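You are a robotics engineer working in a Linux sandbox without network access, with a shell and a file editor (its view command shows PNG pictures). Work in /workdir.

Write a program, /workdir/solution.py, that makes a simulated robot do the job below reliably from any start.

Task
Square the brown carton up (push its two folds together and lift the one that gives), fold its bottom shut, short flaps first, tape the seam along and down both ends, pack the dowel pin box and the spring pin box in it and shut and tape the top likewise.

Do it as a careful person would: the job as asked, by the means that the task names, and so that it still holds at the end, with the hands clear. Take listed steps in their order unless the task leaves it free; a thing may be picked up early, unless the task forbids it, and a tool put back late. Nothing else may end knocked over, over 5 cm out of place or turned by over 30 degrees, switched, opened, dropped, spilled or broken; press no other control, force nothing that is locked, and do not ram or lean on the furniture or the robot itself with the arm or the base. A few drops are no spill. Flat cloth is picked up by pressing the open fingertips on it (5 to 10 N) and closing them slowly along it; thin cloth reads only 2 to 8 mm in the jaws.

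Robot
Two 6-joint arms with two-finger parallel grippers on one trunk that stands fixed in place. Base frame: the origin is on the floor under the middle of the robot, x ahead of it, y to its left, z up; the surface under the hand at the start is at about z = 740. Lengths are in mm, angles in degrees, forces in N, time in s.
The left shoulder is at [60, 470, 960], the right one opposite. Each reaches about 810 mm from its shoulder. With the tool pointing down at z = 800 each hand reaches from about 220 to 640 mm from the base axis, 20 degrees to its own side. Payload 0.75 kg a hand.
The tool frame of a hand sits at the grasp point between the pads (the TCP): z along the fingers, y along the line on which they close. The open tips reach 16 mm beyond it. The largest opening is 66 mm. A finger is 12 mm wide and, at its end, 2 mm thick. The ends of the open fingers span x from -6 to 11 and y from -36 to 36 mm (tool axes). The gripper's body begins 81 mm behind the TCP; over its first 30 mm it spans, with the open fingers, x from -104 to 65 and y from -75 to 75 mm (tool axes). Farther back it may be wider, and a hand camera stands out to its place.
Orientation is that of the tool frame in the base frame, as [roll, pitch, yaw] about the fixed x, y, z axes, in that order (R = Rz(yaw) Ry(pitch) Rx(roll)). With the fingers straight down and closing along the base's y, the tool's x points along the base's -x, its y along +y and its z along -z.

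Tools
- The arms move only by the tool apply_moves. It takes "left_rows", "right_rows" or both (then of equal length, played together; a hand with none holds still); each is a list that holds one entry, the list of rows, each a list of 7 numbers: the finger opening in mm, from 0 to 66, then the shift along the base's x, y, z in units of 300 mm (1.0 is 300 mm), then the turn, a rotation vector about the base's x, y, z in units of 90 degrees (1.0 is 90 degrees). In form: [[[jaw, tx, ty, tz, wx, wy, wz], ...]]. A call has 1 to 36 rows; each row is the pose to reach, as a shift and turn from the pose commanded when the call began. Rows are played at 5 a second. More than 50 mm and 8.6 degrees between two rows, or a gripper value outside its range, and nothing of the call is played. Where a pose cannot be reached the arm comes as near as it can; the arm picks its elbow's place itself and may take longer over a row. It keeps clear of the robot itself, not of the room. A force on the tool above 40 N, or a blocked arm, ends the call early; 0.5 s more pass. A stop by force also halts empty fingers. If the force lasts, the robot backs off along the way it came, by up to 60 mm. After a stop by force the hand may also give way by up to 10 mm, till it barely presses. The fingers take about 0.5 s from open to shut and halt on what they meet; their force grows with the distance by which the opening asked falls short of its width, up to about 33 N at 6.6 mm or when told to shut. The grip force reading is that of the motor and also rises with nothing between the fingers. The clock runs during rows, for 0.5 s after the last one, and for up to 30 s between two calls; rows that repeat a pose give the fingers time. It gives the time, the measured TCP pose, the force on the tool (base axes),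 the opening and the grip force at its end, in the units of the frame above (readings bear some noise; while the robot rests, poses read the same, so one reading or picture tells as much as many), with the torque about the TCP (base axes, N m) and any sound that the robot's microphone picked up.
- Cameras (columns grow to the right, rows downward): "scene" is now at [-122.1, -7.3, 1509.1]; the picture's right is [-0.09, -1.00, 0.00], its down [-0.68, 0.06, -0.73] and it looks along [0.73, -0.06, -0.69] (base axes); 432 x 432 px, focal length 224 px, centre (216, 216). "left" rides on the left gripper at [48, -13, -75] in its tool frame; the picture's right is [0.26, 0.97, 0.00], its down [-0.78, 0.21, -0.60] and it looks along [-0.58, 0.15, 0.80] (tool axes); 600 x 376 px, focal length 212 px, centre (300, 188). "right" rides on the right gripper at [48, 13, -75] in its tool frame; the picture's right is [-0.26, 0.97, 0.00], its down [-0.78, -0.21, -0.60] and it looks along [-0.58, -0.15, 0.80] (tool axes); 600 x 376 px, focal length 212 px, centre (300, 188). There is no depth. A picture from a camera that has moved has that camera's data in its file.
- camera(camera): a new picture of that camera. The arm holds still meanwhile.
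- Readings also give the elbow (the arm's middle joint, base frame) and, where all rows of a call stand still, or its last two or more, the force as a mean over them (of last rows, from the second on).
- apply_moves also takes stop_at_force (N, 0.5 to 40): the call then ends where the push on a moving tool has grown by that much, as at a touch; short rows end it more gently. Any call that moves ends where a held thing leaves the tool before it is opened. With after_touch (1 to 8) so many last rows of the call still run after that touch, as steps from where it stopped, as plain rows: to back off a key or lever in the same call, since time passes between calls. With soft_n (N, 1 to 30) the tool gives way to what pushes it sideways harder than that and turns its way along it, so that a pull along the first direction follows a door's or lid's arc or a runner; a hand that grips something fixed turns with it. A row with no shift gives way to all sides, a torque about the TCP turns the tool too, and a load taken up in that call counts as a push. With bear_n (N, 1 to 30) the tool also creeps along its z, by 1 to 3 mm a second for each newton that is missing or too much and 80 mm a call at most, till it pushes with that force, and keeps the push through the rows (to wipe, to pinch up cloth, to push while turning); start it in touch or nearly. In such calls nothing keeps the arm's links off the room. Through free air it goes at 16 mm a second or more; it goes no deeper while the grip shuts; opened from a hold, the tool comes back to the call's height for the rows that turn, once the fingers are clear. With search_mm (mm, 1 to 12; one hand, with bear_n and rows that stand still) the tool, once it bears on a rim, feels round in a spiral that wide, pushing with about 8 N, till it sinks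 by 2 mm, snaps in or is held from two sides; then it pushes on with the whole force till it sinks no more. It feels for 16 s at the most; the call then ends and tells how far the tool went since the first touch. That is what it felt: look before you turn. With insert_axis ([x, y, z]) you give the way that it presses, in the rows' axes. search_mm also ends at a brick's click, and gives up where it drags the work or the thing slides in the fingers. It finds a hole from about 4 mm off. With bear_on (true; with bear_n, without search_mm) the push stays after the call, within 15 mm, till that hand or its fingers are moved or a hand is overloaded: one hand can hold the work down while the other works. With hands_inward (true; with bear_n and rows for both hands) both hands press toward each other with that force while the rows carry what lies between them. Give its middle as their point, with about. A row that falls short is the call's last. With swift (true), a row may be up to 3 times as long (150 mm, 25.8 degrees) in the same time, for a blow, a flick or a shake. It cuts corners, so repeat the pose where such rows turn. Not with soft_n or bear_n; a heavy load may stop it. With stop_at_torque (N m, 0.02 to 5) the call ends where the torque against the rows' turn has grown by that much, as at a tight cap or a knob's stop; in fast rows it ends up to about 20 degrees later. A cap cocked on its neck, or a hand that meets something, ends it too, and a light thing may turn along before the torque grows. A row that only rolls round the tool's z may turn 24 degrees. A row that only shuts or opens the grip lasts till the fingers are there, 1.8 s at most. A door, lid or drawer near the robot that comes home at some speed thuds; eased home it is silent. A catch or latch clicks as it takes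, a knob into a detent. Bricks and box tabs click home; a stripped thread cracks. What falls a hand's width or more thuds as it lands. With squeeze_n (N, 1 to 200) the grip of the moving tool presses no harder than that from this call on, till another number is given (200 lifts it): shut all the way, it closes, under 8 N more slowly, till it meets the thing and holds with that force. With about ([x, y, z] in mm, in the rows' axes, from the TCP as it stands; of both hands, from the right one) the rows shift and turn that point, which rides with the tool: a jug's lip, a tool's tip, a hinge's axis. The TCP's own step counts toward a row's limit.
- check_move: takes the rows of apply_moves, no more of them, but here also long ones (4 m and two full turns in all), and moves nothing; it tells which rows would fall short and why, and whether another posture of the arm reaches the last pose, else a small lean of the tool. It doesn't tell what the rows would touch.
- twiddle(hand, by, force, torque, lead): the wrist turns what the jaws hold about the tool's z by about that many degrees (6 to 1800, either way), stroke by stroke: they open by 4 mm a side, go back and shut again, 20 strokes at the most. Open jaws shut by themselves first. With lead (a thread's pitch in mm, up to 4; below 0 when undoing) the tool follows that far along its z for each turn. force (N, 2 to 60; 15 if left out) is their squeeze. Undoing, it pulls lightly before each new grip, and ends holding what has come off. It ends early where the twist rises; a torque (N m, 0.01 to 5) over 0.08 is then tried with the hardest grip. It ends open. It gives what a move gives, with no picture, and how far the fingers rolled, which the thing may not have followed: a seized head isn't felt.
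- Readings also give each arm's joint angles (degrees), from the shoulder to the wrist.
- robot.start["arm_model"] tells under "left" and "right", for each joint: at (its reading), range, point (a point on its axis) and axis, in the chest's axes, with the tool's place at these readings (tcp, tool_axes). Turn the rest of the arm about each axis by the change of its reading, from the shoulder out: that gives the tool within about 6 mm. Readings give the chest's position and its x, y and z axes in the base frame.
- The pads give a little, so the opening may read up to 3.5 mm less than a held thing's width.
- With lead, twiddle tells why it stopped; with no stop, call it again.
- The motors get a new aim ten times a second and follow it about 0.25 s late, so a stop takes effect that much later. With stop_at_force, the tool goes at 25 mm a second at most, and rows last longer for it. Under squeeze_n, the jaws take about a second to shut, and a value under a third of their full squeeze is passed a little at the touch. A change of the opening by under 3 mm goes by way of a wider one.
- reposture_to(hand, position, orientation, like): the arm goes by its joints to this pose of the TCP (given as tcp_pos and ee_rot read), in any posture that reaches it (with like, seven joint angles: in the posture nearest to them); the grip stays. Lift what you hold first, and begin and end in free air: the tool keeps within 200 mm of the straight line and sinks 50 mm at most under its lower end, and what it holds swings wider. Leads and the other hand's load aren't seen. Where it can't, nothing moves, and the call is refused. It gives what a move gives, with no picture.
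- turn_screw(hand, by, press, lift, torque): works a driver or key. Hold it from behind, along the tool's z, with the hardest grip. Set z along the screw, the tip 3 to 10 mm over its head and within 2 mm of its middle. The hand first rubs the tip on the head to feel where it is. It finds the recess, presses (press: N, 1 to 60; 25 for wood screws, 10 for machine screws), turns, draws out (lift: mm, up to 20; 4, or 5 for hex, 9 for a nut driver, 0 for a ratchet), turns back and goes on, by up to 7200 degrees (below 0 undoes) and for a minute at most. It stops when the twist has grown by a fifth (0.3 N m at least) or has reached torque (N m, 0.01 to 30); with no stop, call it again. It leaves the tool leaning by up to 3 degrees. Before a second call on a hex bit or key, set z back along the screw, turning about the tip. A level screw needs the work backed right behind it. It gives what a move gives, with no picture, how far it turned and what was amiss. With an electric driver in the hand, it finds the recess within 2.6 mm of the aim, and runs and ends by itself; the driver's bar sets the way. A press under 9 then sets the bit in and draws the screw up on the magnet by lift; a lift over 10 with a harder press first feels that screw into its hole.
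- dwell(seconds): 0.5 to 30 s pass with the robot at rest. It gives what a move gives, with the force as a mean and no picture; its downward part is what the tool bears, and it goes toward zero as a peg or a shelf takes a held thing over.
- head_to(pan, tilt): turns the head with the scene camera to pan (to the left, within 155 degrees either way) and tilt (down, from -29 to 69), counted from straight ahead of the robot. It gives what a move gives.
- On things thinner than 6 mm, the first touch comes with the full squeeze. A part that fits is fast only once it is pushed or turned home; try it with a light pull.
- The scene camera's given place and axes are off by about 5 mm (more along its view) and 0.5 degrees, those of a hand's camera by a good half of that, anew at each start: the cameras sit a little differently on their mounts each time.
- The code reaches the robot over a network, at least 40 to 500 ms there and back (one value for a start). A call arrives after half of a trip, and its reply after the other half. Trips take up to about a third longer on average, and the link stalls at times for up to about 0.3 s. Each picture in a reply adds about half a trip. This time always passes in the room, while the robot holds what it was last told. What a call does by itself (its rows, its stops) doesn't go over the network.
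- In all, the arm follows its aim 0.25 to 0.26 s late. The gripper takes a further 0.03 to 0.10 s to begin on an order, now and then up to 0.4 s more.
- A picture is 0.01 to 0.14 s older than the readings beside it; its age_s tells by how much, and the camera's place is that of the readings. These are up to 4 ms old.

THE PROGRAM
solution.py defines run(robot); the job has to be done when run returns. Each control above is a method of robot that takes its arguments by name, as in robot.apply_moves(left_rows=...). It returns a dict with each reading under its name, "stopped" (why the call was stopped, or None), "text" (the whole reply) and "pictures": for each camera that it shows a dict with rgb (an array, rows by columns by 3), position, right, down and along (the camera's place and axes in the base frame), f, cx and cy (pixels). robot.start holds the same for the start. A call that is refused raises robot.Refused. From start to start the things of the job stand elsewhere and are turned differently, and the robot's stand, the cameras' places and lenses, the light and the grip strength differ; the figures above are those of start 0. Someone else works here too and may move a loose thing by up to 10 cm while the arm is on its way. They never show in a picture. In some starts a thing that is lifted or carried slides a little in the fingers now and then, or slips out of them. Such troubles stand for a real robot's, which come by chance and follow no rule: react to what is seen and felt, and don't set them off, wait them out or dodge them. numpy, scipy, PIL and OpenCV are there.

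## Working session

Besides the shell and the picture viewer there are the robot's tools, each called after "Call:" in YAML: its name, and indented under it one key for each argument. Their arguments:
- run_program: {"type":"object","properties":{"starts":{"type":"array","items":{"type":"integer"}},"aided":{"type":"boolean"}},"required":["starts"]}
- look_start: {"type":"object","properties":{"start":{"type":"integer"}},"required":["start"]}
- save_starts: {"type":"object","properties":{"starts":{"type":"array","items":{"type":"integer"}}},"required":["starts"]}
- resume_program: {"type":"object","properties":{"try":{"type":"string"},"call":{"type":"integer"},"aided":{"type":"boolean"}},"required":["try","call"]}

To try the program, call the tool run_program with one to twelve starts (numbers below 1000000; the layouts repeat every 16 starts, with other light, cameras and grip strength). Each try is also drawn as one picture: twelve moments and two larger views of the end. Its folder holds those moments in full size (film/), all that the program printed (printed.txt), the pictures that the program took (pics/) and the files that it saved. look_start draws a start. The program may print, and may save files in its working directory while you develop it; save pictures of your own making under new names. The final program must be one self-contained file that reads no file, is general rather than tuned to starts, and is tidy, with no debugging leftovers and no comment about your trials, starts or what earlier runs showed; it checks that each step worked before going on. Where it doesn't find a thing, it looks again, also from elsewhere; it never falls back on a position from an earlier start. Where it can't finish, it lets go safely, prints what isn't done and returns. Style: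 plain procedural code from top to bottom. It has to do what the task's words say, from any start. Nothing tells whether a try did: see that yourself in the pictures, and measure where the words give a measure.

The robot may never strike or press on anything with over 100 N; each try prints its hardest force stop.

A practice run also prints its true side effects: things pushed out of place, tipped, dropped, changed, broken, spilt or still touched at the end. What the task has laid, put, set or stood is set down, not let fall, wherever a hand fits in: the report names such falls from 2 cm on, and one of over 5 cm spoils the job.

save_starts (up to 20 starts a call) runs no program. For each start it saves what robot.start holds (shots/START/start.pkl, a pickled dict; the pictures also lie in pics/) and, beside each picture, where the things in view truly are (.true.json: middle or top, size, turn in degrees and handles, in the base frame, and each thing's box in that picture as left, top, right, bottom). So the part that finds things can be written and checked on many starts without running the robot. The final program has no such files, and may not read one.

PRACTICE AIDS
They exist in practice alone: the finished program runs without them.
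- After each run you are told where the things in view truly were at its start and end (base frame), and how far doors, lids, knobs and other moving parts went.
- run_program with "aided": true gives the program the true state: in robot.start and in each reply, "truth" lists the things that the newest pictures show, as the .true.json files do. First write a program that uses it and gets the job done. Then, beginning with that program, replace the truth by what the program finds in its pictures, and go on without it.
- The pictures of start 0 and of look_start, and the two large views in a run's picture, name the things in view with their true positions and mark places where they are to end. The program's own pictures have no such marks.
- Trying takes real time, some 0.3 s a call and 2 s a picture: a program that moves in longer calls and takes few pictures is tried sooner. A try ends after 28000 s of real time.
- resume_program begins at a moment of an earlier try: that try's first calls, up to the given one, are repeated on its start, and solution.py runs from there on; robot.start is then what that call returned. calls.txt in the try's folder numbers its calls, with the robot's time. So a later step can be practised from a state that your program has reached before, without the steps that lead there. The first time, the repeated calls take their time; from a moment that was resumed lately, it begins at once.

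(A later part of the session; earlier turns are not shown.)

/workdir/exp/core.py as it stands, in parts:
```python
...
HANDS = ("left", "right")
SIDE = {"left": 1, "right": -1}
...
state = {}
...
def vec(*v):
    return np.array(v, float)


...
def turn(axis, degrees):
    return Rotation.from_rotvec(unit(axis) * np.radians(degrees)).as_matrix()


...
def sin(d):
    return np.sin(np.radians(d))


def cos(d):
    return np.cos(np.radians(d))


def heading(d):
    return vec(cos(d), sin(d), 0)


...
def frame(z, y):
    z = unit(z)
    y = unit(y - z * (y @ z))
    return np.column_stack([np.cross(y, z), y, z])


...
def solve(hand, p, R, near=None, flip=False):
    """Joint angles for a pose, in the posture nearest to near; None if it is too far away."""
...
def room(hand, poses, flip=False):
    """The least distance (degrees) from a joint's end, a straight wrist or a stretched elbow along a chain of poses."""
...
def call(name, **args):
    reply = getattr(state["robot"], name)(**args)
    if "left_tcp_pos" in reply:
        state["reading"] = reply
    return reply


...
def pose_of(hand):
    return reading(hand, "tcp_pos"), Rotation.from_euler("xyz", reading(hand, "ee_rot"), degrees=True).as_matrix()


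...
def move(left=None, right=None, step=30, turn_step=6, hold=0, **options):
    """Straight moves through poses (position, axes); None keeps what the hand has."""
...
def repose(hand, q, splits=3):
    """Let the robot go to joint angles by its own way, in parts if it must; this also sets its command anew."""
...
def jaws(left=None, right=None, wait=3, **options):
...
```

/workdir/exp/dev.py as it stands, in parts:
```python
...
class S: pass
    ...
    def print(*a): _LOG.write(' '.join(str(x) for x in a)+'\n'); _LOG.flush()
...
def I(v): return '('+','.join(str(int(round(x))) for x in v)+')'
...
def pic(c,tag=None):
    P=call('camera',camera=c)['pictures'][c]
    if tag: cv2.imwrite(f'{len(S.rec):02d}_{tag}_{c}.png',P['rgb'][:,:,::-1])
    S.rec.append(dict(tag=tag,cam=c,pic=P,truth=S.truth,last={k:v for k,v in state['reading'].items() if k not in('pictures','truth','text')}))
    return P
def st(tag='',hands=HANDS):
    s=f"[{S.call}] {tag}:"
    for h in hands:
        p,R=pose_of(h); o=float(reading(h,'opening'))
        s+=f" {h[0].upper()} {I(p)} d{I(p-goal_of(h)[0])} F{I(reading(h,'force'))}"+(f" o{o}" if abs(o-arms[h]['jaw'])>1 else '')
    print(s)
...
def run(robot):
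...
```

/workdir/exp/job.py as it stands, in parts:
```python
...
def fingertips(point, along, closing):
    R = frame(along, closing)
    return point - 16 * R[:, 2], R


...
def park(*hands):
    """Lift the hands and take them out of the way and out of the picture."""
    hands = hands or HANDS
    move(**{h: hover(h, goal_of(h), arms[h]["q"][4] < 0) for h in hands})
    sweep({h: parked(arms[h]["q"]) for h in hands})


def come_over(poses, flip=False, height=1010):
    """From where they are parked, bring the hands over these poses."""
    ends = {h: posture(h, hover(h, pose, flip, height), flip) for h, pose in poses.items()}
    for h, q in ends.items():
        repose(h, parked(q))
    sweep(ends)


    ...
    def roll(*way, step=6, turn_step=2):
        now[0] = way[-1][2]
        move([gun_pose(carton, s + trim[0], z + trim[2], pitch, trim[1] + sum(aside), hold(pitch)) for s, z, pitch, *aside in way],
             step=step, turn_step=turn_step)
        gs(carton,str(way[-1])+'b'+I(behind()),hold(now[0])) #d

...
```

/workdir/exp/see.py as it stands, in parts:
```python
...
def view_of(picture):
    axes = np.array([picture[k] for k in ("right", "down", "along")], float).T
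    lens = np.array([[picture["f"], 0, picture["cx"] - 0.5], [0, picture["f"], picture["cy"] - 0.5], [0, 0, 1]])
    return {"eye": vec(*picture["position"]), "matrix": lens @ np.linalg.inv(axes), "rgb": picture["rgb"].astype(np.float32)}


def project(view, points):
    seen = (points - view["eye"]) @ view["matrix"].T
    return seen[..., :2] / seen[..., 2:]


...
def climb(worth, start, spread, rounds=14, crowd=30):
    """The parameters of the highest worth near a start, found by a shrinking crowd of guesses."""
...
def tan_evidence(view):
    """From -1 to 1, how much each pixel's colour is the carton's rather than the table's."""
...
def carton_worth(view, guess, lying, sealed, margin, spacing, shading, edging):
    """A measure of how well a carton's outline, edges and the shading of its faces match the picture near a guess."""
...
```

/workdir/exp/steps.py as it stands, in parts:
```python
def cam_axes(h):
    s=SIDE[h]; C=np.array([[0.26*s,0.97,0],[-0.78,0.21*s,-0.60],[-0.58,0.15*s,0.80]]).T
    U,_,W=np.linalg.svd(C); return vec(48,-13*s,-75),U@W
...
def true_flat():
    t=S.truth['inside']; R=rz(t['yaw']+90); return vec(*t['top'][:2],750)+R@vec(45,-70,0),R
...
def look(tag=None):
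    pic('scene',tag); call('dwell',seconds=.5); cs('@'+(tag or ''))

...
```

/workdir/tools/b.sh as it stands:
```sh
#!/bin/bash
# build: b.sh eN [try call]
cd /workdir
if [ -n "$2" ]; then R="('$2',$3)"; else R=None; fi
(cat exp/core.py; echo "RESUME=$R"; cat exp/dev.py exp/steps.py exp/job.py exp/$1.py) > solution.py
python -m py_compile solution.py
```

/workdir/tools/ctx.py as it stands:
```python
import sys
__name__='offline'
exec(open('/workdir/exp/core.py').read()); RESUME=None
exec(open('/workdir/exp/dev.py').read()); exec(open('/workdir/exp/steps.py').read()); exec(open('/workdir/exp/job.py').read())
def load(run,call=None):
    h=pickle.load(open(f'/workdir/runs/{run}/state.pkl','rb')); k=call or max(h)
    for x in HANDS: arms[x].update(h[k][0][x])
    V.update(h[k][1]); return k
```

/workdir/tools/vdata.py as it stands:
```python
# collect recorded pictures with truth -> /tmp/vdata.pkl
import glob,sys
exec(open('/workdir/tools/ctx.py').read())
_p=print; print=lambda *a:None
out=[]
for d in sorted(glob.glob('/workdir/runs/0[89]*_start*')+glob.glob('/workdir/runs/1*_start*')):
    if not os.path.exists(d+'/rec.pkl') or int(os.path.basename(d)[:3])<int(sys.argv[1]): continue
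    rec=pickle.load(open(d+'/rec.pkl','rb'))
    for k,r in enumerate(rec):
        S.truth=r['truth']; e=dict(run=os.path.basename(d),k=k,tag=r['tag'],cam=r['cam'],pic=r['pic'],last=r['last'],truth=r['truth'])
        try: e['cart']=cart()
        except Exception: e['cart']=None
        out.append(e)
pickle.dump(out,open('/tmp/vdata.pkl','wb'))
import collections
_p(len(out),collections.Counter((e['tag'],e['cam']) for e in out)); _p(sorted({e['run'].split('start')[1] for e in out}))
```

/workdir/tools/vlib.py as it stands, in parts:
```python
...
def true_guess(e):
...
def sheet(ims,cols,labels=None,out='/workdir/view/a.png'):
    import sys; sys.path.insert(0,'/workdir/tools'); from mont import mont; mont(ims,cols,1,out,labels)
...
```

View /workdir/view/a.png

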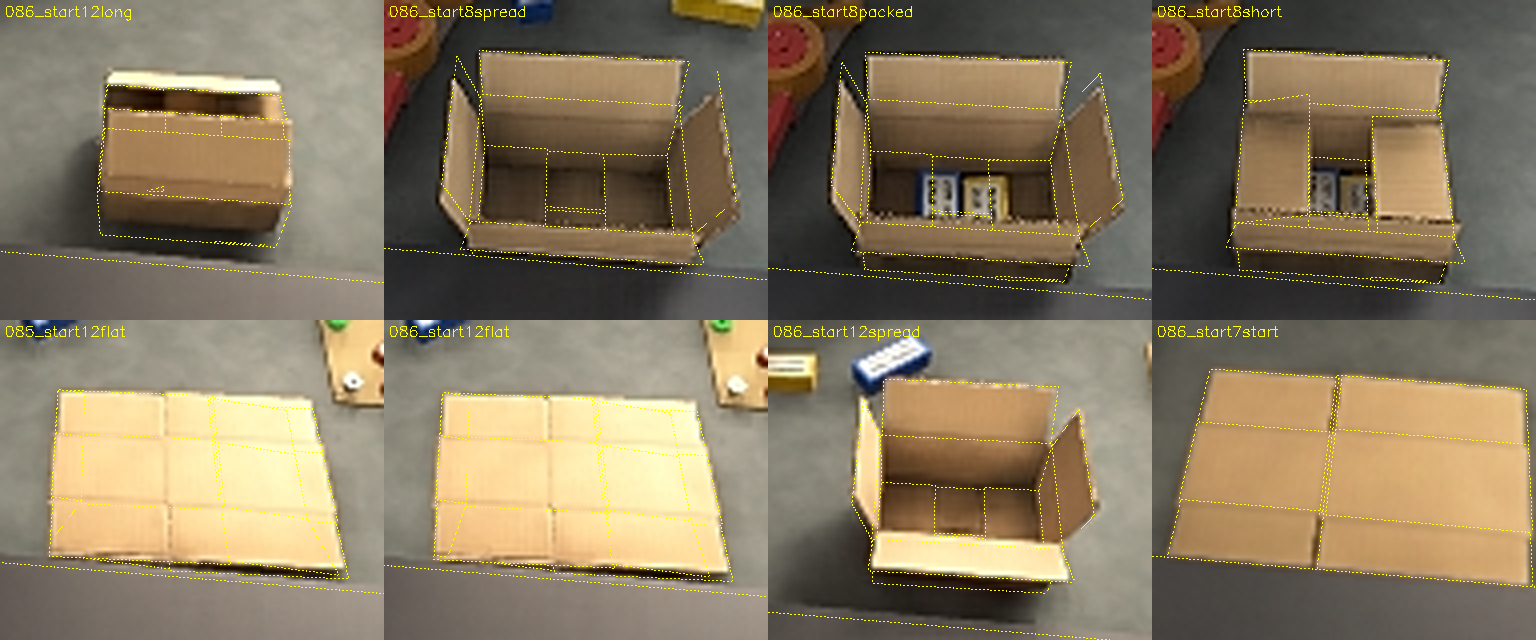

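```bash
cd /workdir; cat > exp/c1.py <<'E'
def main():
    call('head_to',pan=5,tilt=52); park(); look('start')
    f=true_flat()[0]; y0=float(np.clip(f[1],-40,40)); jaws(0,0,wait=0)
    def P(h,x,z,lean,gap,upright=False):
        d=vec(0,-SIDE[h]*sin(lean),-cos(lean)); c=np.cross(X,d) if upright else SIDE[h]*X
        opts=[fingertips(vec(x,y0+SIDE[h]*gap,z),d,s*c) for s in(1,-1)]
        return max(opts,key=lambda o:room(h,[o])) if not upright else opts[0]
    for k,a in enumerate(((330,900,60,40),(330,850,40,55),(270,880,20,95),(390,880,45,50),(330,860,45,70,True))):
        try:
            ps={h:P(h,*a) for h in HANDS}
            if k in(0,4):
                if k: park()
                come_over(ps)
            move(**ps); pic('scene','cal'); st(str(a))
        except Trouble as e: print(a,e)
    park()
E
tools/b.sh c1; cat > /tmp/t.py <<'E'
exec(open('/workdir/tools/ctx.py').read())
for y0 in(-40,40):
  for a in((330,900,60,40),(330,850,40,55),(270,880,20,95),(390,880,45,50),(330,860,45,70,True)):
    x,z,lean,gap=a[:4]; o=[]
    for h in HANDS:
        d=vec(0,-SIDE[h]*sin(lean),-cos(lean)); c=np.cross(X,d) if len(a)>4 else SIDE[h]*X
        o.append([round(room(h,[fingertips(vec(x,y0+SIDE[h]*gap,z),d,s*c)])) for s in(1,-1)])
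    print(y0,a,o)
E
python /tmp/t.py
```

```text
-40 (330, 900, 60, 40) [[22, 22], [25, 25]]
-40 (330, 850, 40, 55) [[20, 20], [23, 23]]
-40 (270, 880, 20, 95) [[20, 20], [24, 24]]
-40 (390, 880, 45, 50) [[17, 17], [21, 21]]
-40 (330, 860, 45, 70, True) [[21, 2], [25, 15]]
40 (330, 900, 60, 40) [[25, 25], [22, 22]]
40 (330, 850, 40, 55) [[23, 23], [20, 20]]
40 (270, 880, 20, 95) [[24, 24], [20, 20]]
40 (390, 880, 45, 50) [[21, 21], [17, 17]]
40 (330, 860, 45, 70, True) [[25, 15], [21, 2]]
```

Call:
run_program:
  starts: [1,8,10,12,202,204,213,214]
  aided: true

```text
start 1: the program ran to its end; ended at 47 s after 26 calls; force stops 0; side effects: none; picture: runs/088_start1/film.png
truly, at the start (base frame, mm): brown carton middle [377.0, -40.0, 742.0], turned -90.0 degrees; dowel pin box middle [626.0, -119.0, 757.0], turned 172.0 degrees; brown carton inside top [332.0, -40.0, 813.0], turned -90.0 degrees; spring pin box middle [625.0, -216.0, 757.0], turned -158.0 degrees; red tape gun middle [415.0, 139.0, 769.0], turned 2.0 degrees; brown carton left wall middle [376.0, -10.0, 748.0], turned to 2.0 degrees (shut 90.0, open 0.0); brown carton left bottom flap middle [294.0, -10.0, 748.0], turned to 0.0 degrees (shut 90.0, open 0.0); brown carton left top flap middle [459.0, -10.0, 748.0], turned to 0.0 degrees (shut 90.0, open 0.0); brown carton back wall middle [376.0, -180.0, 751.0], turned to 178.0 degrees (shut 90.0, open 0.0); brown carton front bottom flap middle [290.0, -40.0, 742.0], turned to 0.0 degrees (shut 90.0, open 0.0); brown carton back bottom flap middle [290.0, -180.0, 751.0], turned to 0.0 degrees (shut 90.0, open 0.0); brown carton back top flap middle [463.0, -180.0, 751.0], turned to 0.0 degrees (shut 90.0, open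 0.0); brown carton front top flap middle [463.0, -40.0, 742.0], turned to 0.0 degrees (shut 90.0, open 0.0)
truly, at the end (base frame, mm): brown carton middle [377.0, -40.0, 742.0], turned -90.0 degrees; dowel pin box middle [626.0, -119.0, 757.0], turned 172.0 degrees; brown carton inside top [332.0, -40.0, 813.0], turned -90.0 degrees; spring pin box middle [625.0, -216.0, 757.0], turned -158.0 degrees; red tape gun middle [415.0, 139.0, 769.0], turned 2.0 degrees; brown carton back top flap middle [463.0, -180.0, 751.0], turned to 0.0 degrees (shut 90.0, open 0.0); brown carton back wall middle [376.0, -180.0, 751.0], turned to 178.0 degrees (shut 90.0, open 0.0)
truly, parts that move: brown carton left wall turns from 90 (shut) to 0 (open) degrees: 2 at the start, 2 to 2 on the way, 2 at the end; brown carton left bottom flap turns from 90 (shut) to 0 (open) degrees: 0 at the start, 0 to 0 on the way, 0 at the end; brown carton left top flap turns from 90 (shut) to 0 (open) degrees: 0 at the start, 0 to 0 on the way, 0 at the end; brown carton back wall turns from 90 (shut) to 0 (open) degrees: 178 at the start, 178 to 178 on the way, 178 at the end; brown carton front bottom flap turns from 90 (shut) to 0 (open) degrees: 0 at the start, 0 to 0 on the way, 0 at the end; brown carton back bottom flap turns from 90 (shut) to 0 (open) degrees: 0 at the start, 0 to 0 on the way, 0 at the end; brown carton back top flap turns from 90 (shut) to 0 (open) degrees: 0 at the start, 0 to 0 on the way, 0 at the end; brown carton front top flap turns from 90 (shut) to 0 (open) degrees: 0 at the start, 0 to 0 on the way, 0 at the end

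start 8: the program ran to its end; ended at 40 s after 26 calls; force stops 0; side effects: none; picture: runs/088_start8/film.png
truly, at the start (base frame, mm): dowel pin box middle [594.0, 82.0, 757.0], turned -163.0 degrees; brown carton inside top [328.0, -14.0, 813.0], turned -80.0 degrees; spring pin box middle [585.0, -167.0, 757.0], turned -99.0 degrees; brown carton back bottom flap middle [312.0, -159.0, 751.0], turned to 0.0 degrees (shut 90.0, open 0.0); brown carton back wall middle [397.0, -144.0, 751.0], turned to 178.0 degrees (shut 90.0, open 0.0); brown carton back top flap middle [482.0, -128.0, 751.0], turned to 0.0 degrees (shut 90.0, open 0.0); brown carton front bottom flap middle [287.0, -22.0, 742.0], turned to 0.0 degrees (shut 90.0, open 0.0); brown carton left bottom flap middle [286.0, 9.0, 748.0], turned to 0.0 degrees (shut 90.0, open 0.0); brown carton left wall middle [367.0, 23.0, 748.0], turned to 2.0 degrees (shut 90.0, open 0.0); brown carton front top flap middle [457.0, 9.0, 742.0], turned to 0.0 degrees (shut 90.0, open 0.0); brown carton left top flap middle [448.0, 38.0, 748.0], turned to 0.0 degrees (shut 90.0, open 0.0)
truly, at the end (base frame, mm): dowel pin box middle [594.0, 82.0, 757.0], turned -163.0 degrees; brown carton inside top [328.0, -14.0, 813.0], turned -80.0 degrees; spring pin box middle [585.0, -167.0, 757.0], turned -99.0 degrees; red tape gun middle [440.0, 243.0, 769.0], turned 1.0 degrees; brown carton back top flap middle [482.0, -128.0, 751.0], turned to 0.0 degrees (shut 90.0, open 0.0); brown carton back wall middle [397.0, -144.0, 751.0], turned to 178.0 degrees (shut 90.0, open 0.0); brown carton left top flap middle [448.0, 38.0, 748.0], turned to 0.0 degrees (shut 90.0, open 0.0)
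truly, parts that move: brown carton back bottom flap turns from 90 (shut) to 0 (open) degrees: 0 at the start, 0 to 0 on the way, 0 at the end; brown carton back wall turns from 90 (shut) to 0 (open) degrees: 178 at the start, 178 to 178 on the way, 178 at the end; brown carton back top flap turns from 90 (shut) to 0 (open) degrees: 0 at the start, 0 to 0 on the way, 0 at the end; brown carton front bottom flap turns from 90 (shut) to 0 (open) degrees: 0 at the start, 0 to 0 on the way, 0 at the end; brown carton left bottom flap turns from 90 (shut) to 0 (open) degrees: 0 at the start, 0 to 0 on the way, 0 at the end; brown carton left wall turns from 90 (shut) to 0 (open) degrees: 2 at the start, 2 to 2 on the way, 2 at the end; brown carton front top flap turns from 90 (shut) to 0 (open) degrees: 0 at the start, 0 to 0 on the way, 0 at the end; brown carton left top flap turns from 90 (shut) to 0 (open) degrees: 0 at the start, 0 to 0 on the way, 0 at the end

start 10: the program ran to its end; ended at 41 s after 26 calls; force stops 0; side effects: none; picture: runs/088_start10/film.png
truly, at the start (base frame, mm): brown carton middle [385.0, 67.0, 742.0], turned -79.0 degrees; dowel pin box middle [638.0, 197.0, 757.0], turned 149.0 degrees; brown carton inside top [341.0, 59.0, 813.0], turned -79.0 degrees; spring pin box middle [631.0, 62.0, 757.0], turned -71.0 degrees; brown carton back bottom flap middle [327.0, -87.0, 751.0], turned to 0.0 degrees (shut 90.0, open 0.0); brown carton back wall middle [411.0, -70.0, 751.0], turned to 178.0 degrees (shut 90.0, open 0.0); brown carton back top flap middle [496.0, -54.0, 751.0], turned to 0.0 degrees (shut 90.0, open 0.0); brown carton front bottom flap middle [300.0, 51.0, 742.0], turned to 0.0 degrees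 (shut 90.0, open 0.0); brown carton left bottom flap middle [298.0, 81.0, 748.0], turned to 0.0 degrees (shut 90.0, open 0.0); red tape gun middle [430.0, 336.0, 769.0], turned 0.0 degrees; brown carton left wall middle [379.0, 97.0, 748.0], turned to 2.0 degrees (shut 90.0, open 0.0); brown carton front top flap middle [470.0, 83.0, 742.0], turned to 0.0 degrees (shut 90.0, open 0.0); brown carton left top flap middle [460.0, 112.0, 748.0], turned to 0.0 degrees (shut 90.0, open 0.0); bronze bush middle [502.0, -436.0, 757.0], turned 90.0 degrees
truly, at the end (base frame, mm): brown carton middle [385.0, 67.0, 742.0], turned -79.0 degrees; dowel pin box middle [638.0, 197.0, 757.0], turned 149.0 degrees; brown carton inside top [341.0, 59.0, 813.0], turned -79.0 degrees; spring pin box middle [631.0, 62.0, 757.0], turned -71.0 degrees; red tape gun middle [430.0, 336.0, 769.0], turned 0.0 degrees; brown carton left top flap middle [460.0, 112.0, 748.0], turned to 0.0 degrees (shut 90.0, open 0.0); brown carton front top flap middle [470.0, 83.0, 742.0], turned to 0.0 degrees (shut 90.0, open 0.0); brown carton left wall middle [379.0, 97.0, 748.0], turned to 2.0 degrees (shut 90.0, open 0.0)
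truly, parts that move: brown carton back bottom flap turns from 90 (shut) to 0 (open) degrees: 0 at the start, 0 to 0 on the way, 0 at the end; brown carton back wall turns from 90 (shut) to 0 (open) degrees: 178 at the start, 178 to 178 on the way, 178 at the end; brown carton back top flap turns from 90 (shut) to 0 (open) degrees: 0 at the start, 0 to 0 on the way, 0 at the end; brown carton front bottom flap turns from 90 (shut) to 0 (open) degrees: 0 at the start, 0 to 0 on the way, 0 at the end; brown carton left bottom flap turns from 90 (shut) to 0 (open) degrees: 0 at the start, 0 to 0 on the way, 0 at the end; brown carton left wall turns from 90 (shut) to 0 (open) degrees: 2 at the start, 2 to 2 on the way, 2 at the end; brown carton front top flap turns from 90 (shut) to 0 (open) degrees: 0 at the start, 0 to 0 on the way, 0 at the end; brown carton left top flap turns from 90 (shut) to 0 (open) degrees: 0 at the start, 0 to 0 on the way, 0 at the end

start 12: the program ran to its end; ended at 41 s after 26 calls; force stops 0; side effects: none; picture: runs/088_start12/film.png
truly, at the start (base frame, mm): brown carton middle [359.0, 224.0, 742.0], turned -72.0 degrees; dowel pin box middle [608.0, 69.0, 757.0], turned 130.0 degrees; brown carton inside top [316.0, 210.0, 813.0], turned -72.0 degrees; spring pin box middle [575.0, 235.0, 757.0], turned 94.0 degrees; feed unit base middle [562.0, -590.0, 803.0], turned -90.0 degrees; bronze bush middle [502.0, -732.0, 757.0], turned 90.0 degrees; bronze bush middle [502.0, -448.0, 757.0], turned 90.0 degrees; red tape gun middle [415.0, 439.0, 769.0], turned 2.0 degrees; short sleeve middle [562.0, -732.0, 763.0], turned 90.0 degrees; feed roller middle [502.0, -392.0, 759.0], turned 90.0 degrees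; feed roller middle [562.0, -788.0, 759.0], turned 90.0 degrees; feed roller middle [562.0, -392.0, 759.0], turned 90.0 degrees; toothed pulley middle [622.0, -732.0, 755.0], turned 90.0 degrees; bronze bush middle [502.0, -844.0, 757.0], turned 90.0 degrees; bronze bush middle [502.0, -336.0, 757.0], turned 90.0 degrees; roller shaft middle [682.0, -732.0, 815.0], turned 90.0 degrees
truly, at the end (base frame, mm): brown carton middle [359.0, 224.0, 742.0], turned -72.0 degrees; dowel pin box middle [608.0, 69.0, 757.0], turned 130.0 degrees; brown carton inside top [316.0, 210.0, 813.0], turned -72.0 degrees; spring pin box middle [575.0, 235.0, 757.0], turned 94.0 degrees; brown carton back top flap middle [484.0, 118.0, 751.0], turned to 0.0 degrees (shut 90.0, open 0.0); long pillar middle [682.0, -336.0, 792.0], turned 90.0 degrees; brown carton left top flap middle [428.0, 278.0, 748.0], turned to 0.0 degrees (shut 90.0, open 0.0); brown carton front top flap middle [441.0, 251.0, 742.0], turned to 0.0 degrees (shut 90.0, open 0.0)
truly, parts that move: brown carton left top flap turns from 90 (shut) to 0 (open) degrees: 0 at the start, 0 to 0 on the way, 0 at the end; brown carton left wall turns from 90 (shut) to 0 (open) degrees: 2 at the start, 2 to 2 on the way, 2 at the end; brown carton front top flap turns from 90 (shut) to 0 (open) degrees: 0 at the start, 0 to 0 on the way, 0 at the end; brown carton left bottom flap turns from 90 (shut) to 0 (open) degrees: 0 at the start, 0 to 0 on the way, 0 at the end; brown carton front bottom flap turns from 90 (shut) to 0 (open) degrees: 0 at the start, 0 to 0 on the way, 0 at the end; brown carton back bottom flap turns from 90 (shut) to 0 (open) degrees: 0 at the start, 0 to 0 on the way, 0 at the end; brown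 carton back wall turns from 90 (shut) to 0 (open) degrees: 178 at the start, 178 to 178 on the way, 178 at the end; brown carton back top flap turns from 90 (shut) to 0 (open) degrees: 0 at the start, 0 to 0 on the way, 0 at the end

start 202: the program ran to its end; ended at 37 s after 26 calls; force stops 0; side effects: none; picture: runs/088_start202/film.png
truly, at the start (base frame, mm): brown carton middle [385.0, 67.0, 742.0], turned -79.0 degrees; dowel pin box middle [638.0, 197.0, 757.0], turned 149.0 degrees; brown carton inside top [341.0, 59.0, 813.0], turned -79.0 degrees; spring pin box middle [631.0, 62.0, 757.0], turned -71.0 degrees; brown carton back bottom flap middle [327.0, -87.0, 751.0], turned to 0.0 degrees (shut 90.0, open 0.0); brown carton back wall middle [411.0, -70.0, 751.0], turned to 178.0 degrees (shut 90.0, open 0.0); red tape gun middle [430.0, 336.0, 769.0], turned 0.0 degrees; brown carton front bottom flap middle [300.0, 51.0, 742.0], turned to 0.0 degrees (shut 90.0, open 0.0); brown carton back top flap middle [496.0, -54.0, 751.0], turned to 0.0 degrees (shut 90.0, open 0.0); brown carton left bottom flap middle [298.0, 81.0, 748.0], turned to 0.0 degrees (shut 90.0, open 0.0); brown carton left wall middle [379.0, 97.0, 748.0], turned to 2.0 degrees (shut 90.0, open 0.0); brown carton left top flap middle [460.0, 112.0, 748.0], turned to 0.0 degrees (shut 90.0, open 0.0); brown carton front top flap middle [470.0, 84.0, 742.0], turned to 0.0 degrees (shut 90.0, open 0.0)
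truly, at the end (base frame, mm): brown carton middle [385.0, 67.0, 742.0], turned -79.0 degrees; dowel pin box middle [638.0, 197.0, 757.0], turned 149.0 degrees; brown carton inside top [341.0, 59.0, 813.0], turned -79.0 degrees; spring pin box middle [631.0, 62.0, 757.0], turned -71.0 degrees; red tape gun middle [430.0, 336.0, 769.0], turned 0.0 degrees; brown carton left top flap middle [460.0, 112.0, 748.0], turned to 0.0 degrees (shut 90.0, open 0.0); brown carton front top flap middle [470.0, 84.0, 742.0], turned to 0.0 degrees (shut 90.0, open 0.0); brown carton left wall middle [379.0, 97.0, 748.0], turned to 2.0 degrees (shut 90.0, open 0.0); brown carton right top flap middle [498.0, -84.0, 744.0], turned to -0.0 degrees (shut 90.0, open 0.0); brown carton back top flap middle [496.0, -54.0, 751.0], turned to 0.0 degrees (shut 90.0, open 0.0)
truly, parts that move: brown carton back bottom flap turns from 90 (shut) to 0 (open) degrees: 0 at the start, 0 to 0 on the way, 0 at the end; brown carton back wall turns from 90 (shut) to 0 (open) degrees: 178 at the start, 178 to 178 on the way, 178 at the end; brown carton front bottom flap turns from 90 (shut) to 0 (open) degrees: 0 at the start, 0 to 0 on the way, 0 at the end; brown carton back top flap turns from 90 (shut) to 0 (open) degrees: 0 at the start, 0 to 0 on the way, 0 at the end; brown carton left bottom flap turns from 90 (shut) to 0 (open) degrees: 0 at the start, 0 to 0 on the way, 0 at the end; brown carton left wall turns from 90 (shut) to 0 (open) degrees: 2 at the start, 2 to 2 on the way, 2 at the end; brown carton left top flap turns from 90 (shut) to 0 (open) degrees: 0 at the start, 0 to 0 on the way, 0 at the end; brown carton front top flap turns from 90 (shut) to 0 (open) degrees: 0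 at the start, 0 to 0 on the way, 0 at the end

start 204: the program ran to its end; ended at 39 s after 26 calls; force stops 0; side effects: none; picture: runs/088_start204/film.png
truly, at the start (base frame, mm): dowel pin box middle [608.0, 69.0, 757.0], turned 130.0 degrees; brown carton inside top [316.0, 210.0, 813.0], turned -72.0 degrees; spring pin box middle [575.0, 235.0, 757.0], turned 94.0 degrees; feed unit base middle [562.0, -590.0, 803.0], turned -90.0 degrees; bronze bush middle [502.0, -732.0, 757.0], turned 90.0 degrees; short sleeve middle [562.0, -732.0, 763.0], turned 90.0 degrees; feed roller middle [502.0, -788.0, 759.0], turned 90.0 degrees; feed roller middle [502.0, -392.0, 759.0], turned 90.0 degrees; brown carton left wall middle [349.0, 253.0, 748.0], turned to 2.0 degrees (shut 90.0, open 0.0); brown carton left bottom flap middle [271.0, 227.0, 748.0], turned to 0.0 degrees (shut 90.0, open 0.0); feed roller middle [562.0, -788.0, 759.0], turned 90.0 degrees; brown carton left top flap middle [428.0, 278.0, 748.0], turned to 0.0 degrees (shut 90.0, open 0.0); feed roller middle [562.0, -392.0, 759.0], turned 90.0 degrees; toothed pulley middle [622.0, -732.0, 755.0], turned 90.0 degrees; brown carton front bottom flap middle [277.0, 197.0, 742.0], turned to 0.0 degrees (shut 90.0, open 0.0); brown carton front top flap middle [441.0, 251.0, 742.0], turned to 0.0 degrees (shut 90.0, open 0.0)
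truly, at the end (base frame, mm): dowel pin box middle [608.0, 69.0, 757.0], turned 130.0 degrees; brown carton inside top [316.0, 210.0, 813.0], turned -72.0 degrees; spring pin box middle [575.0, 235.0, 757.0], turned 94.0 degrees; brown carton back top flap middle [484.0, 118.0, 751.0], turned to 0.0 degrees (shut 90.0, open 0.0); brown carton left top flap middle [428.0, 278.0, 748.0], turned to 0.0 degrees (shut 90.0, open 0.0); brown carton front top flap middle [441.0, 251.0, 742.0], turned to 0.0 degrees (shut 90.0, open 0.0); long pillar middle [682.0, -336.0, 792.0], turned 90.0 degrees
truly, parts that move: brown carton left wall turns from 90 (shut) to 0 (open) degrees: 2 at the start, 2 to 2 on the way, 2 at the end; brown carton left bottom flap turns from 90 (shut) to 0 (open) degrees: 0 at the start, 0 to 0 on the way, 0 at the end; brown carton left top flap turns from 90 (shut) to 0 (open) degrees: 0 at the start, 0 to 0 on the way, 0 at the end; brown carton front bottom flap turns from 90 (shut) to 0 (open) degrees: 0 at the start, 0 to 0 on the way, 0 at the end; brown carton front top flap turns from 90 (shut) to 0 (open) degrees: 0 at the start, 0 to 0 on the way, 0 at the end; brown carton back top flap turns from 90 (shut) to 0 (open) degrees: 0 at the start, 0 to 0 on the way, 0 at the end; brown carton back bottom flap turns from 90 (shut) to 0 (open) degrees: 0 at the start, 0 to 0 on the way, 0 at the end; brown carton back wall turns from 90 (shut) to 0 (open) degrees: 178 at the start, 178 to 178 on the way, 178 at the end

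start 213: the program ran to its end; ended at 37 s after 26 calls; force stops 0; side effects: none; picture: runs/088_start213/film.png
truly, at the start (base frame, mm): dowel pin box middle [586.0, 10.0, 757.0], turned -95.0 degrees; brown carton inside top [332.0, 60.0, 813.0], turned -90.0 degrees; spring pin box middle [627.0, -136.0, 757.0], turned 40.0 degrees; red tape gun middle [415.0, 239.0, 769.0], turned 2.0 degrees; brown carton left wall middle [376.0, 90.0, 748.0], turned to 2.0 degrees (shut 90.0, open 0.0); brown carton left top flap middle [459.0, 90.0, 748.0], turned to 0.0 degrees (shut 90.0, open 0.0); brown carton left bottom flap middle [294.0, 90.0, 748.0], turned to 0.0 degrees (shut 90.0, open 0.0); brown carton front top flap middle [463.0, 60.0, 742.0], turned to 0.0 degrees (shut 90.0, open 0.0); brown carton front bottom flap middle [290.0, 60.0, 742.0], turned to 0.0 degrees (shut 90.0, open 0.0); bronze bush middle [502.0, -648.0, 757.0], turned 90.0 degrees; feed roller middle [502.0, -592.0, 759.0], turned 90.0 degrees; short sleeve middle [562.0, -648.0, 763.0], turned 90.0 degrees; brown carton back wall middle [376.0, -80.0, 751.0], turned to 178.0 degrees (shut 90.0, open 0.0); feed unit base middle [562.0, -790.0, 803.0], turned -90.0 degrees; brown carton back top flap middle [463.0, -80.0, 751.0], turned to 0.0 degrees (shut 90.0, open 0.0); brown carton back bottom flap middle [290.0, -80.0, 751.0], turned to 0.0 degrees (shut 90.0, open 0.0)
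truly, at the end (base frame, mm): dowel pin box middle [586.0, 10.0, 757.0], turned -95.0 degrees; brown carton inside top [332.0, 60.0, 813.0], turned -90.0 degrees; spring pin box middle [627.0, -136.0, 757.0], turned 40.0 degrees; red tape gun middle [415.0, 239.0, 769.0], turned 2.0 degrees; brown carton left top flap middle [459.0, 90.0, 748.0], turned to 0.0 degrees (shut 90.0, open 0.0); brown carton back top flap middle [463.0, -80.0, 751.0], turned to 0.0 degrees (shut 90.0, open 0.0)
truly, parts that move: brown carton left wall turns from 90 (shut) to 0 (open) degrees: 2 at the start, 2 to 2 on the way, 2 at the end; brown carton left top flap turns from 90 (shut) to 0 (open) degrees: 0 at the start, 0 to 0 on the way, 0 at the end; brown carton left bottom flap turns from 90 (shut) to 0 (open) degrees: 0 at the start, 0 to 0 on the way, 0 at the end; brown carton front top flap turns from 90 (shut) to 0 (open) degrees: 0 at the start, 0 to 0 on the way, 0 at the end; brown carton front bottom flap turns from 90 (shut) to 0 (open) degrees: 0 at the start, 0 to 0 on the way, 0 at the end; brown carton back wall turns from 90 (shut) to 0 (open) degrees: 178 at the start, 178 to 178 on the way, 178 at the end; brown carton back top flap turns from 90 (shut) to 0 (open) degrees: 0 at the start, 0 to 0 on the way, 0 at the end; brown carton back bottom flap turns from 90 (shut) to 0 (open) degrees: 0 at the start, 0 to 0 on the way, 0 at the end

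start 214: the program ran to its end; ended at 41 s after 26 calls; force stops 0; side effects: none; picture: runs/088_start214/film.png
truly, at the start (base frame, mm): brown carton middle [347.0, -42.0, 742.0], turned -62.0 degrees; dowel pin box middle [590.0, 51.0, 757.0], turned -166.0 degrees; brown carton inside top [308.0, -63.0, 813.0], turned -62.0 degrees; spring pin box middle [637.0, -62.0, 757.0], turned -169.0 degrees; brown carton back bottom flap middle [337.0, -206.0, 751.0], turned to 0.0 degrees (shut 90.0, open 0.0); brown carton back wall middle [413.0, -165.0, 751.0], turned to 178.0 degrees (shut 90.0, open 0.0); brown carton back top flap middle [489.0, -124.0, 751.0], turned to 0.0 degrees (shut 90.0, open 0.0); red tape gun middle [415.0, 239.0, 769.0], turned 2.0 degrees; brown carton left top flap middle [405.0, 24.0, 748.0], turned to 0.0 degrees (shut 90.0, open 0.0); brown carton left wall middle [333.0, -15.0, 748.0], turned to 2.0 degrees (shut 90.0, open 0.0); brown carton front bottom flap middle [271.0, -83.0, 742.0], turned to 0.0 degrees (shut 90.0, open 0.0); brown carton left bottom flap middle [260.0, -54.0, 748.0], turned to 0.0 degrees (shut 90.0, open 0.0); brown carton front top flap middle [423.0, -1.0, 742.0], turned to 0.0 degrees (shut 90.0, open 0.0); bronze bush middle [502.0, -536.0, 757.0], turned 90.0 degrees
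truly, at the end (base frame, mm): brown carton middle [347.0, -42.0, 742.0], turned -62.0 degrees; dowel pin box middle [590.0, 51.0, 757.0], turned -166.0 degrees; brown carton inside top [308.0, -63.0, 813.0], turned -62.0 degrees; spring pin box middle [637.0, -62.0, 757.0], turned -169.0 degrees; red tape gun middle [415.0, 239.0, 769.0], turned 2.0 degrees; brown carton back top flap middle [489.0, -124.0, 751.0], turned to 0.0 degrees (shut 90.0, open 0.0); brown carton back wall middle [413.0, -165.0, 751.0], turned to 178.0 degrees (shut 90.0, open 0.0); brown carton back bottom flap middle [337.0, -206.0, 751.0], turned to 0.0 degrees (shut 90.0, open 0.0)
truly, parts that move: brown carton back bottom flap turns from 90 (shut) to 0 (open) degrees: 0 at the start, 0 to 0 on the way, 0 at the end; brown carton back wall turns from 90 (shut) to 0 (open) degrees: 178 at the start, 178 to 178 on the way, 178 at the end; brown carton back top flap turns from 90 (shut) to 0 (open) degrees: 0 at the start, 0 to 0 on the way, 0 at the end; brown carton left top flap turns from 90 (shut) to 0 (open) degrees: 0 at the start, 0 to 0 on the way, 0 at the end; brown carton left wall turns from 90 (shut) to 0 (open) degrees: 2 at the start, 2 to 2 on the way, 2 at the end; brown carton front bottom flap turns from 90 (shut) to 0 (open) degrees: 0 at the start, 0 to 0 on the way, 0 at the end; brown carton left bottom flap turns from 90 (shut) to 0 (open) degrees: 0 at the start, 0 to 0 on the way, 0 at the end; brown carton front top flap turns from 90 (shut) to 0 (open) degrees: 0 at the start, 0 to 0 on the way, 0 at the end
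```

```bash
cd /workdir
python tools/vdata.py 81 >/dev/null; cat > tools/v4.py <<'E'
exec(open('/workdir/tools/vlib.py').read())
ims=[];L=[]
for run in('088_start1','088_start8','088_start202','088_start214'):
  for e in D:
    if e['run']==run and e['tag']=='cal':
        v=view_of(e['pic']); state['reading']=e['last']; T={h:pose_of(h) for h in HANDS}
        tips=np.array([p+16*R[:,2] for p,R in T.values()]); c=project(v,tips.mean(0)).astype(int); x0,y0=c[0]-45,c[1]-30; s=4
        im=cv2.resize(e['pic']['rgb'][y0:y0+50,x0:x0+90,::-1],None,fx=s,fy=s,interpolation=cv2.INTER_CUBIC)
        for p,R in T.values():
            for d in(0,25,50):
                for sx,sy in product((-1,1),repeat=2):
                    q=(project(v,p+R@vec(sx*(5+.306*d),sy*(2+.445*d),16-d))-[x0,y0]+.5)*s; cv2.circle(im,q.astype(int),1,(0,255,0),-1)
        ims.append(im); L.append(run[4:])
sheet(ims,5,L)
E
python tools/v4.py
```

```text
(no output)
```

View /workdir/view/a.png

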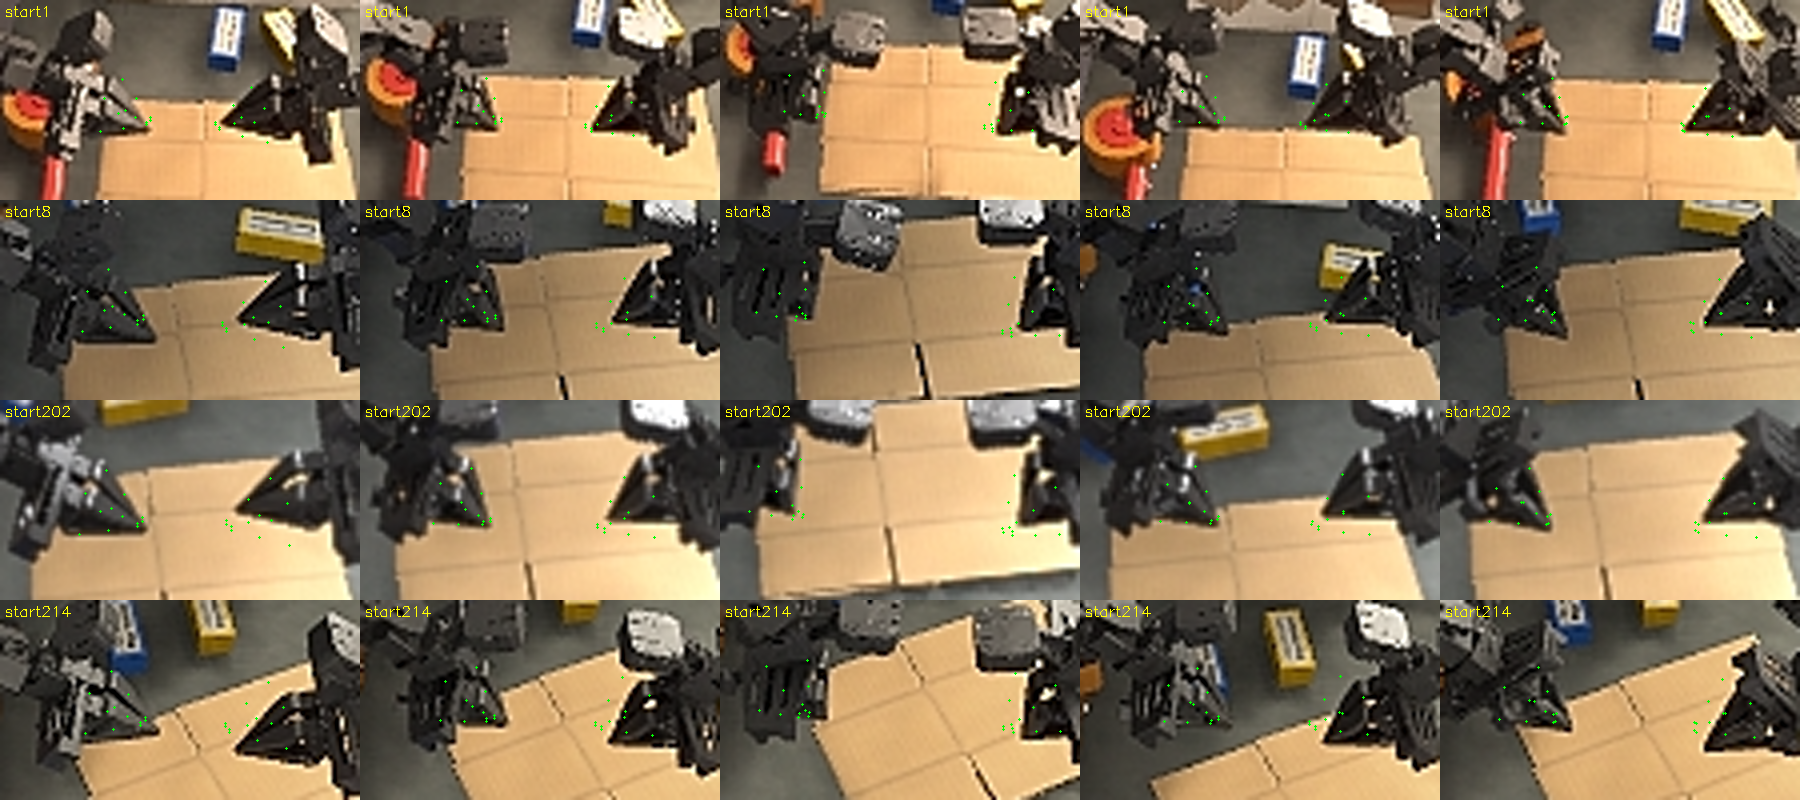

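```bash
cd /workdir; cat >> exp/see.py <<'E'


def cover(view, pixels, points):
    """How much of each pixel the convex solid with these corners covers."""
    outline = cv2.convexHull(project(view, points).astype(np.float32))[:, 0]
    edges = np.roll(outline, -1, 0) - outline
    normals = edges[:, ::-1] * [1, -1] / (np.hypot(*edges.T)[:, None] + 1e-9)
    return np.clip(0.5 - (pixels @ normals.T - (outline * normals).sum(1)).max(-1), 0, 1)


def pixels_near(view, point, radius):
    """The pixels that show what lies within a radius (mm) of a point, as places and as an index."""
    middle = project(view, point)
    reach = radius * np.linalg.norm(np.cross(*view["matrix"][:2])) ** 0.5 / np.linalg.norm(point - view["eye"])
    rows, columns = np.indices(view["rgb"].shape[:2])
    index = np.nonzero(np.hypot(columns - middle[0], rows - middle[1]) < reach)
    return np.column_stack(index[::-1]).astype(float), index


SHUT_FINGERS = np.array([[x * (5 + 0.3 * d), y * (2 + 0.44 * d), -d] for x, y in product((-1, 1), (-1, 1)) for d in (0, 90)])


def find_fingertips(view, empty, tip, axes):
    """Where the shut fingertips are seen before the flat carton, across the line of sight, and how well they match."""
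    across = frame(tip - view["eye"], Y)[:, :2]
    shift = np.zeros(3)
    for radius, spread in ((45, 10), (34, 3)):
        pixels, index = pixels_near(view, tip + across @ shift[:2], radius)
        now, before = view["rgb"][index], empty["rgb"][index]
        warmth = np.maximum(before[:, 0] - before[:, 2], 1)
        kept = np.minimum(now[:, 0] / (before[:, 0] + 1), (now[:, 0] - now[:, 2]) / warmth + 0.3)
        hidden = np.clip((0.55 * np.percentile(kept, 75) + 0.07 - kept) / 0.3, -1, 1) * (warmth > 0.15 * before[:, 0])

        def covered(trial):
            return cover(view, pixels, tip + across @ trial[:2] + SHUT_FINGERS @ (turn(tip - view["eye"], trial[2]) @ axes).T)

        shift = climb(lambda trial: hidden @ covered(trial) - (trial[2] / 6) ** 2, shift, (spread, spread, 3))
    return tip + across @ shift[:2], 1 - np.abs(covered(shift) - (hidden + 1) / 2).sum() / covered(shift).sum()
E
cat > tools/v5.py <<'E'
exec(open('/workdir/tools/vlib.py').read()); BASE=.15
for run in sorted({e['run'] for e in D if e['tag']=='cal'}):
    E=[e for e in D if e['run']==run]; bg=view_of(E[0]['pic']); bg['tan']=tan_evidence(bg); g,ly,se=true_guess(E[0]); g=np.nan_to_num(g)
    W=carton_worth(bg,g,1,0,8,.9,1,2); p=climb(lambda p:W(np.r_[p,2,0,0,0,0]),g[:3],[6,6,2])
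    A=frame(vec(*g[:2],750)-bg['eye'],Y)[:,:2]; cam=A.T@vec(*(p-g[:3])[:2],0); print(run,'cam',I(cam))
    for h in HANDS:
        s=''
        for e in E[1:]:
            state['reading']=e['last']; P,R=pose_of(h); tip=P+16*R[:,2]; q,m=find_fingertips(view_of(e['pic']),bg,tip,R)
            s+=f" {I(A.T@(q-tip)-cam):9}{m:.2f}"
        print('   ',h[0],s)
E
python tools/v5.py
```

```text
088_start1 cam (7,0)
    l  (3,6)    0.68 (4,5)    0.76 (2,13)   0.63 (-7,31)  -0.03 (3,3)    0.63
    r  (-11,-7) 0.94 (-7,-8)  0.96 (-2,-11) 0.89 (-9,-8)  0.62 (-8,-7)  0.95
088_start10 cam (0,-8)
    l  (11,2)   0.94 (9,6)    0.93 (1,12)   0.79 (8,4)    0.49 (10,5)   0.93
    r  (-10,-3) 0.97 (-6,-3)  0.96 (-3,-8)  0.97 (-6,-3)  0.55 (-4,-3)  0.95
088_start12 cam (-7,-4)
    l  (-10,14) 0.74 (-8,6)   0.90 (-2,7)   0.85 (-7,19)  0.08 (-9,6)   0.90
    r  (11,1)   0.23 (4,0)    0.16 (0,-15)  -1.01 (5,-7)   -0.48 (5,-13)  -0.46
088_start202 cam (-5,-6)
    l  (13,3)   0.93 (9,6)    0.93 (1,13)   0.75 (8,6)    0.41 (11,5)   0.93
    r  (-9,-3)  0.97 (-4,-4)  0.97 (-4,-6)  0.90 (-6,-3)  0.54 (-4,-2)  0.94
088_start204 cam (-5,-5)
    l  (-10,12) 0.79 (-8,9)   0.92 (-1,8)   0.85 (-9,12)  0.18 (-7,9)   0.91
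    r  (10,1)   0.08 (4,0)    0.01 (-6,-18) -1.19 (-3,-15) -1.16 (1,-8)   -0.46
088_start213 cam (-1,-4)
    l  (5,2)    0.92 (4,4)    0.94 (1,4)    0.75 (3,3)    0.04 (5,4)    0.90
    r  (7,-5)   0.95 (3,-4)   0.95 (0,-2)   0.84 (4,-5)   0.20 (5,-5)   0.94
088_start214 cam (3,-17)
    l  (8,6)    0.37 (3,2)    0.79 (-1,0)   0.50 (-46,37) -1.17 (5,3)    0.65
    r  (18,6)   0.95 (14,4)   0.95 (4,2)    0.94 (12,4)   0.69 (16,6)   0.94
088_start8 cam (-4,-12)
    l  (23,-1)  0.93 (15,1)   0.91 (4,4)    0.63 (16,1)   0.20 (19,0)   0.92
    r  (-4,-2)  0.94 (-3,-3)  0.95 (0,-2)   0.91 (-4,-3)  0.47 (-1,-2)  0.94
```

```bash
cd /workdir; cat > exp/c2.py <<'E'
def main():
    call('head_to',pan=5,tilt=52); park(); look('start'); f=true_flat(); T0=dict(S.truth)
    C=f[0]+np.array([[x,y,0] for x in(-120,120) for y in(-170,170)])@f[1].T; rs=np.random.default_rng(1); jaws(66,66,wait=0)
    for h in HANDS:
        P=[]; c,A=cam_axes(h)
        while len(P)<9:
            R=turn(heading(rs.uniform(0,360)),rs.uniform(0,65))@frame(-Z,heading(rs.uniform(0,360))); p=vec(rs.uniform(250,520),SIDE[h]*rs.uniform(-100,380),rs.uniform(930,1050))
            l=(C-p-R@c)@(R@A); flip=len(P)>=7
            if l[:,2].min()<50 or (np.abs(l[:,:2]/l[:,2:])>[1.3,.8]).any() or room(h,[(p,R)],flip)<(4 if flip else 10): continue
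            P.append(solve(h,p,R,flip=flip))
        for q in sorted(P[:7],key=lambda q:q[5])+P[7:]:
            try: repose(h,q); call('dwell',seconds=.5); pic(h,'hand'); S.rec[-1]['truth']=T0; print(h,I(q))
            except Trouble as e: print(e)
        park(h)
E
tools/b.sh c2
```

```text
(no output)
```

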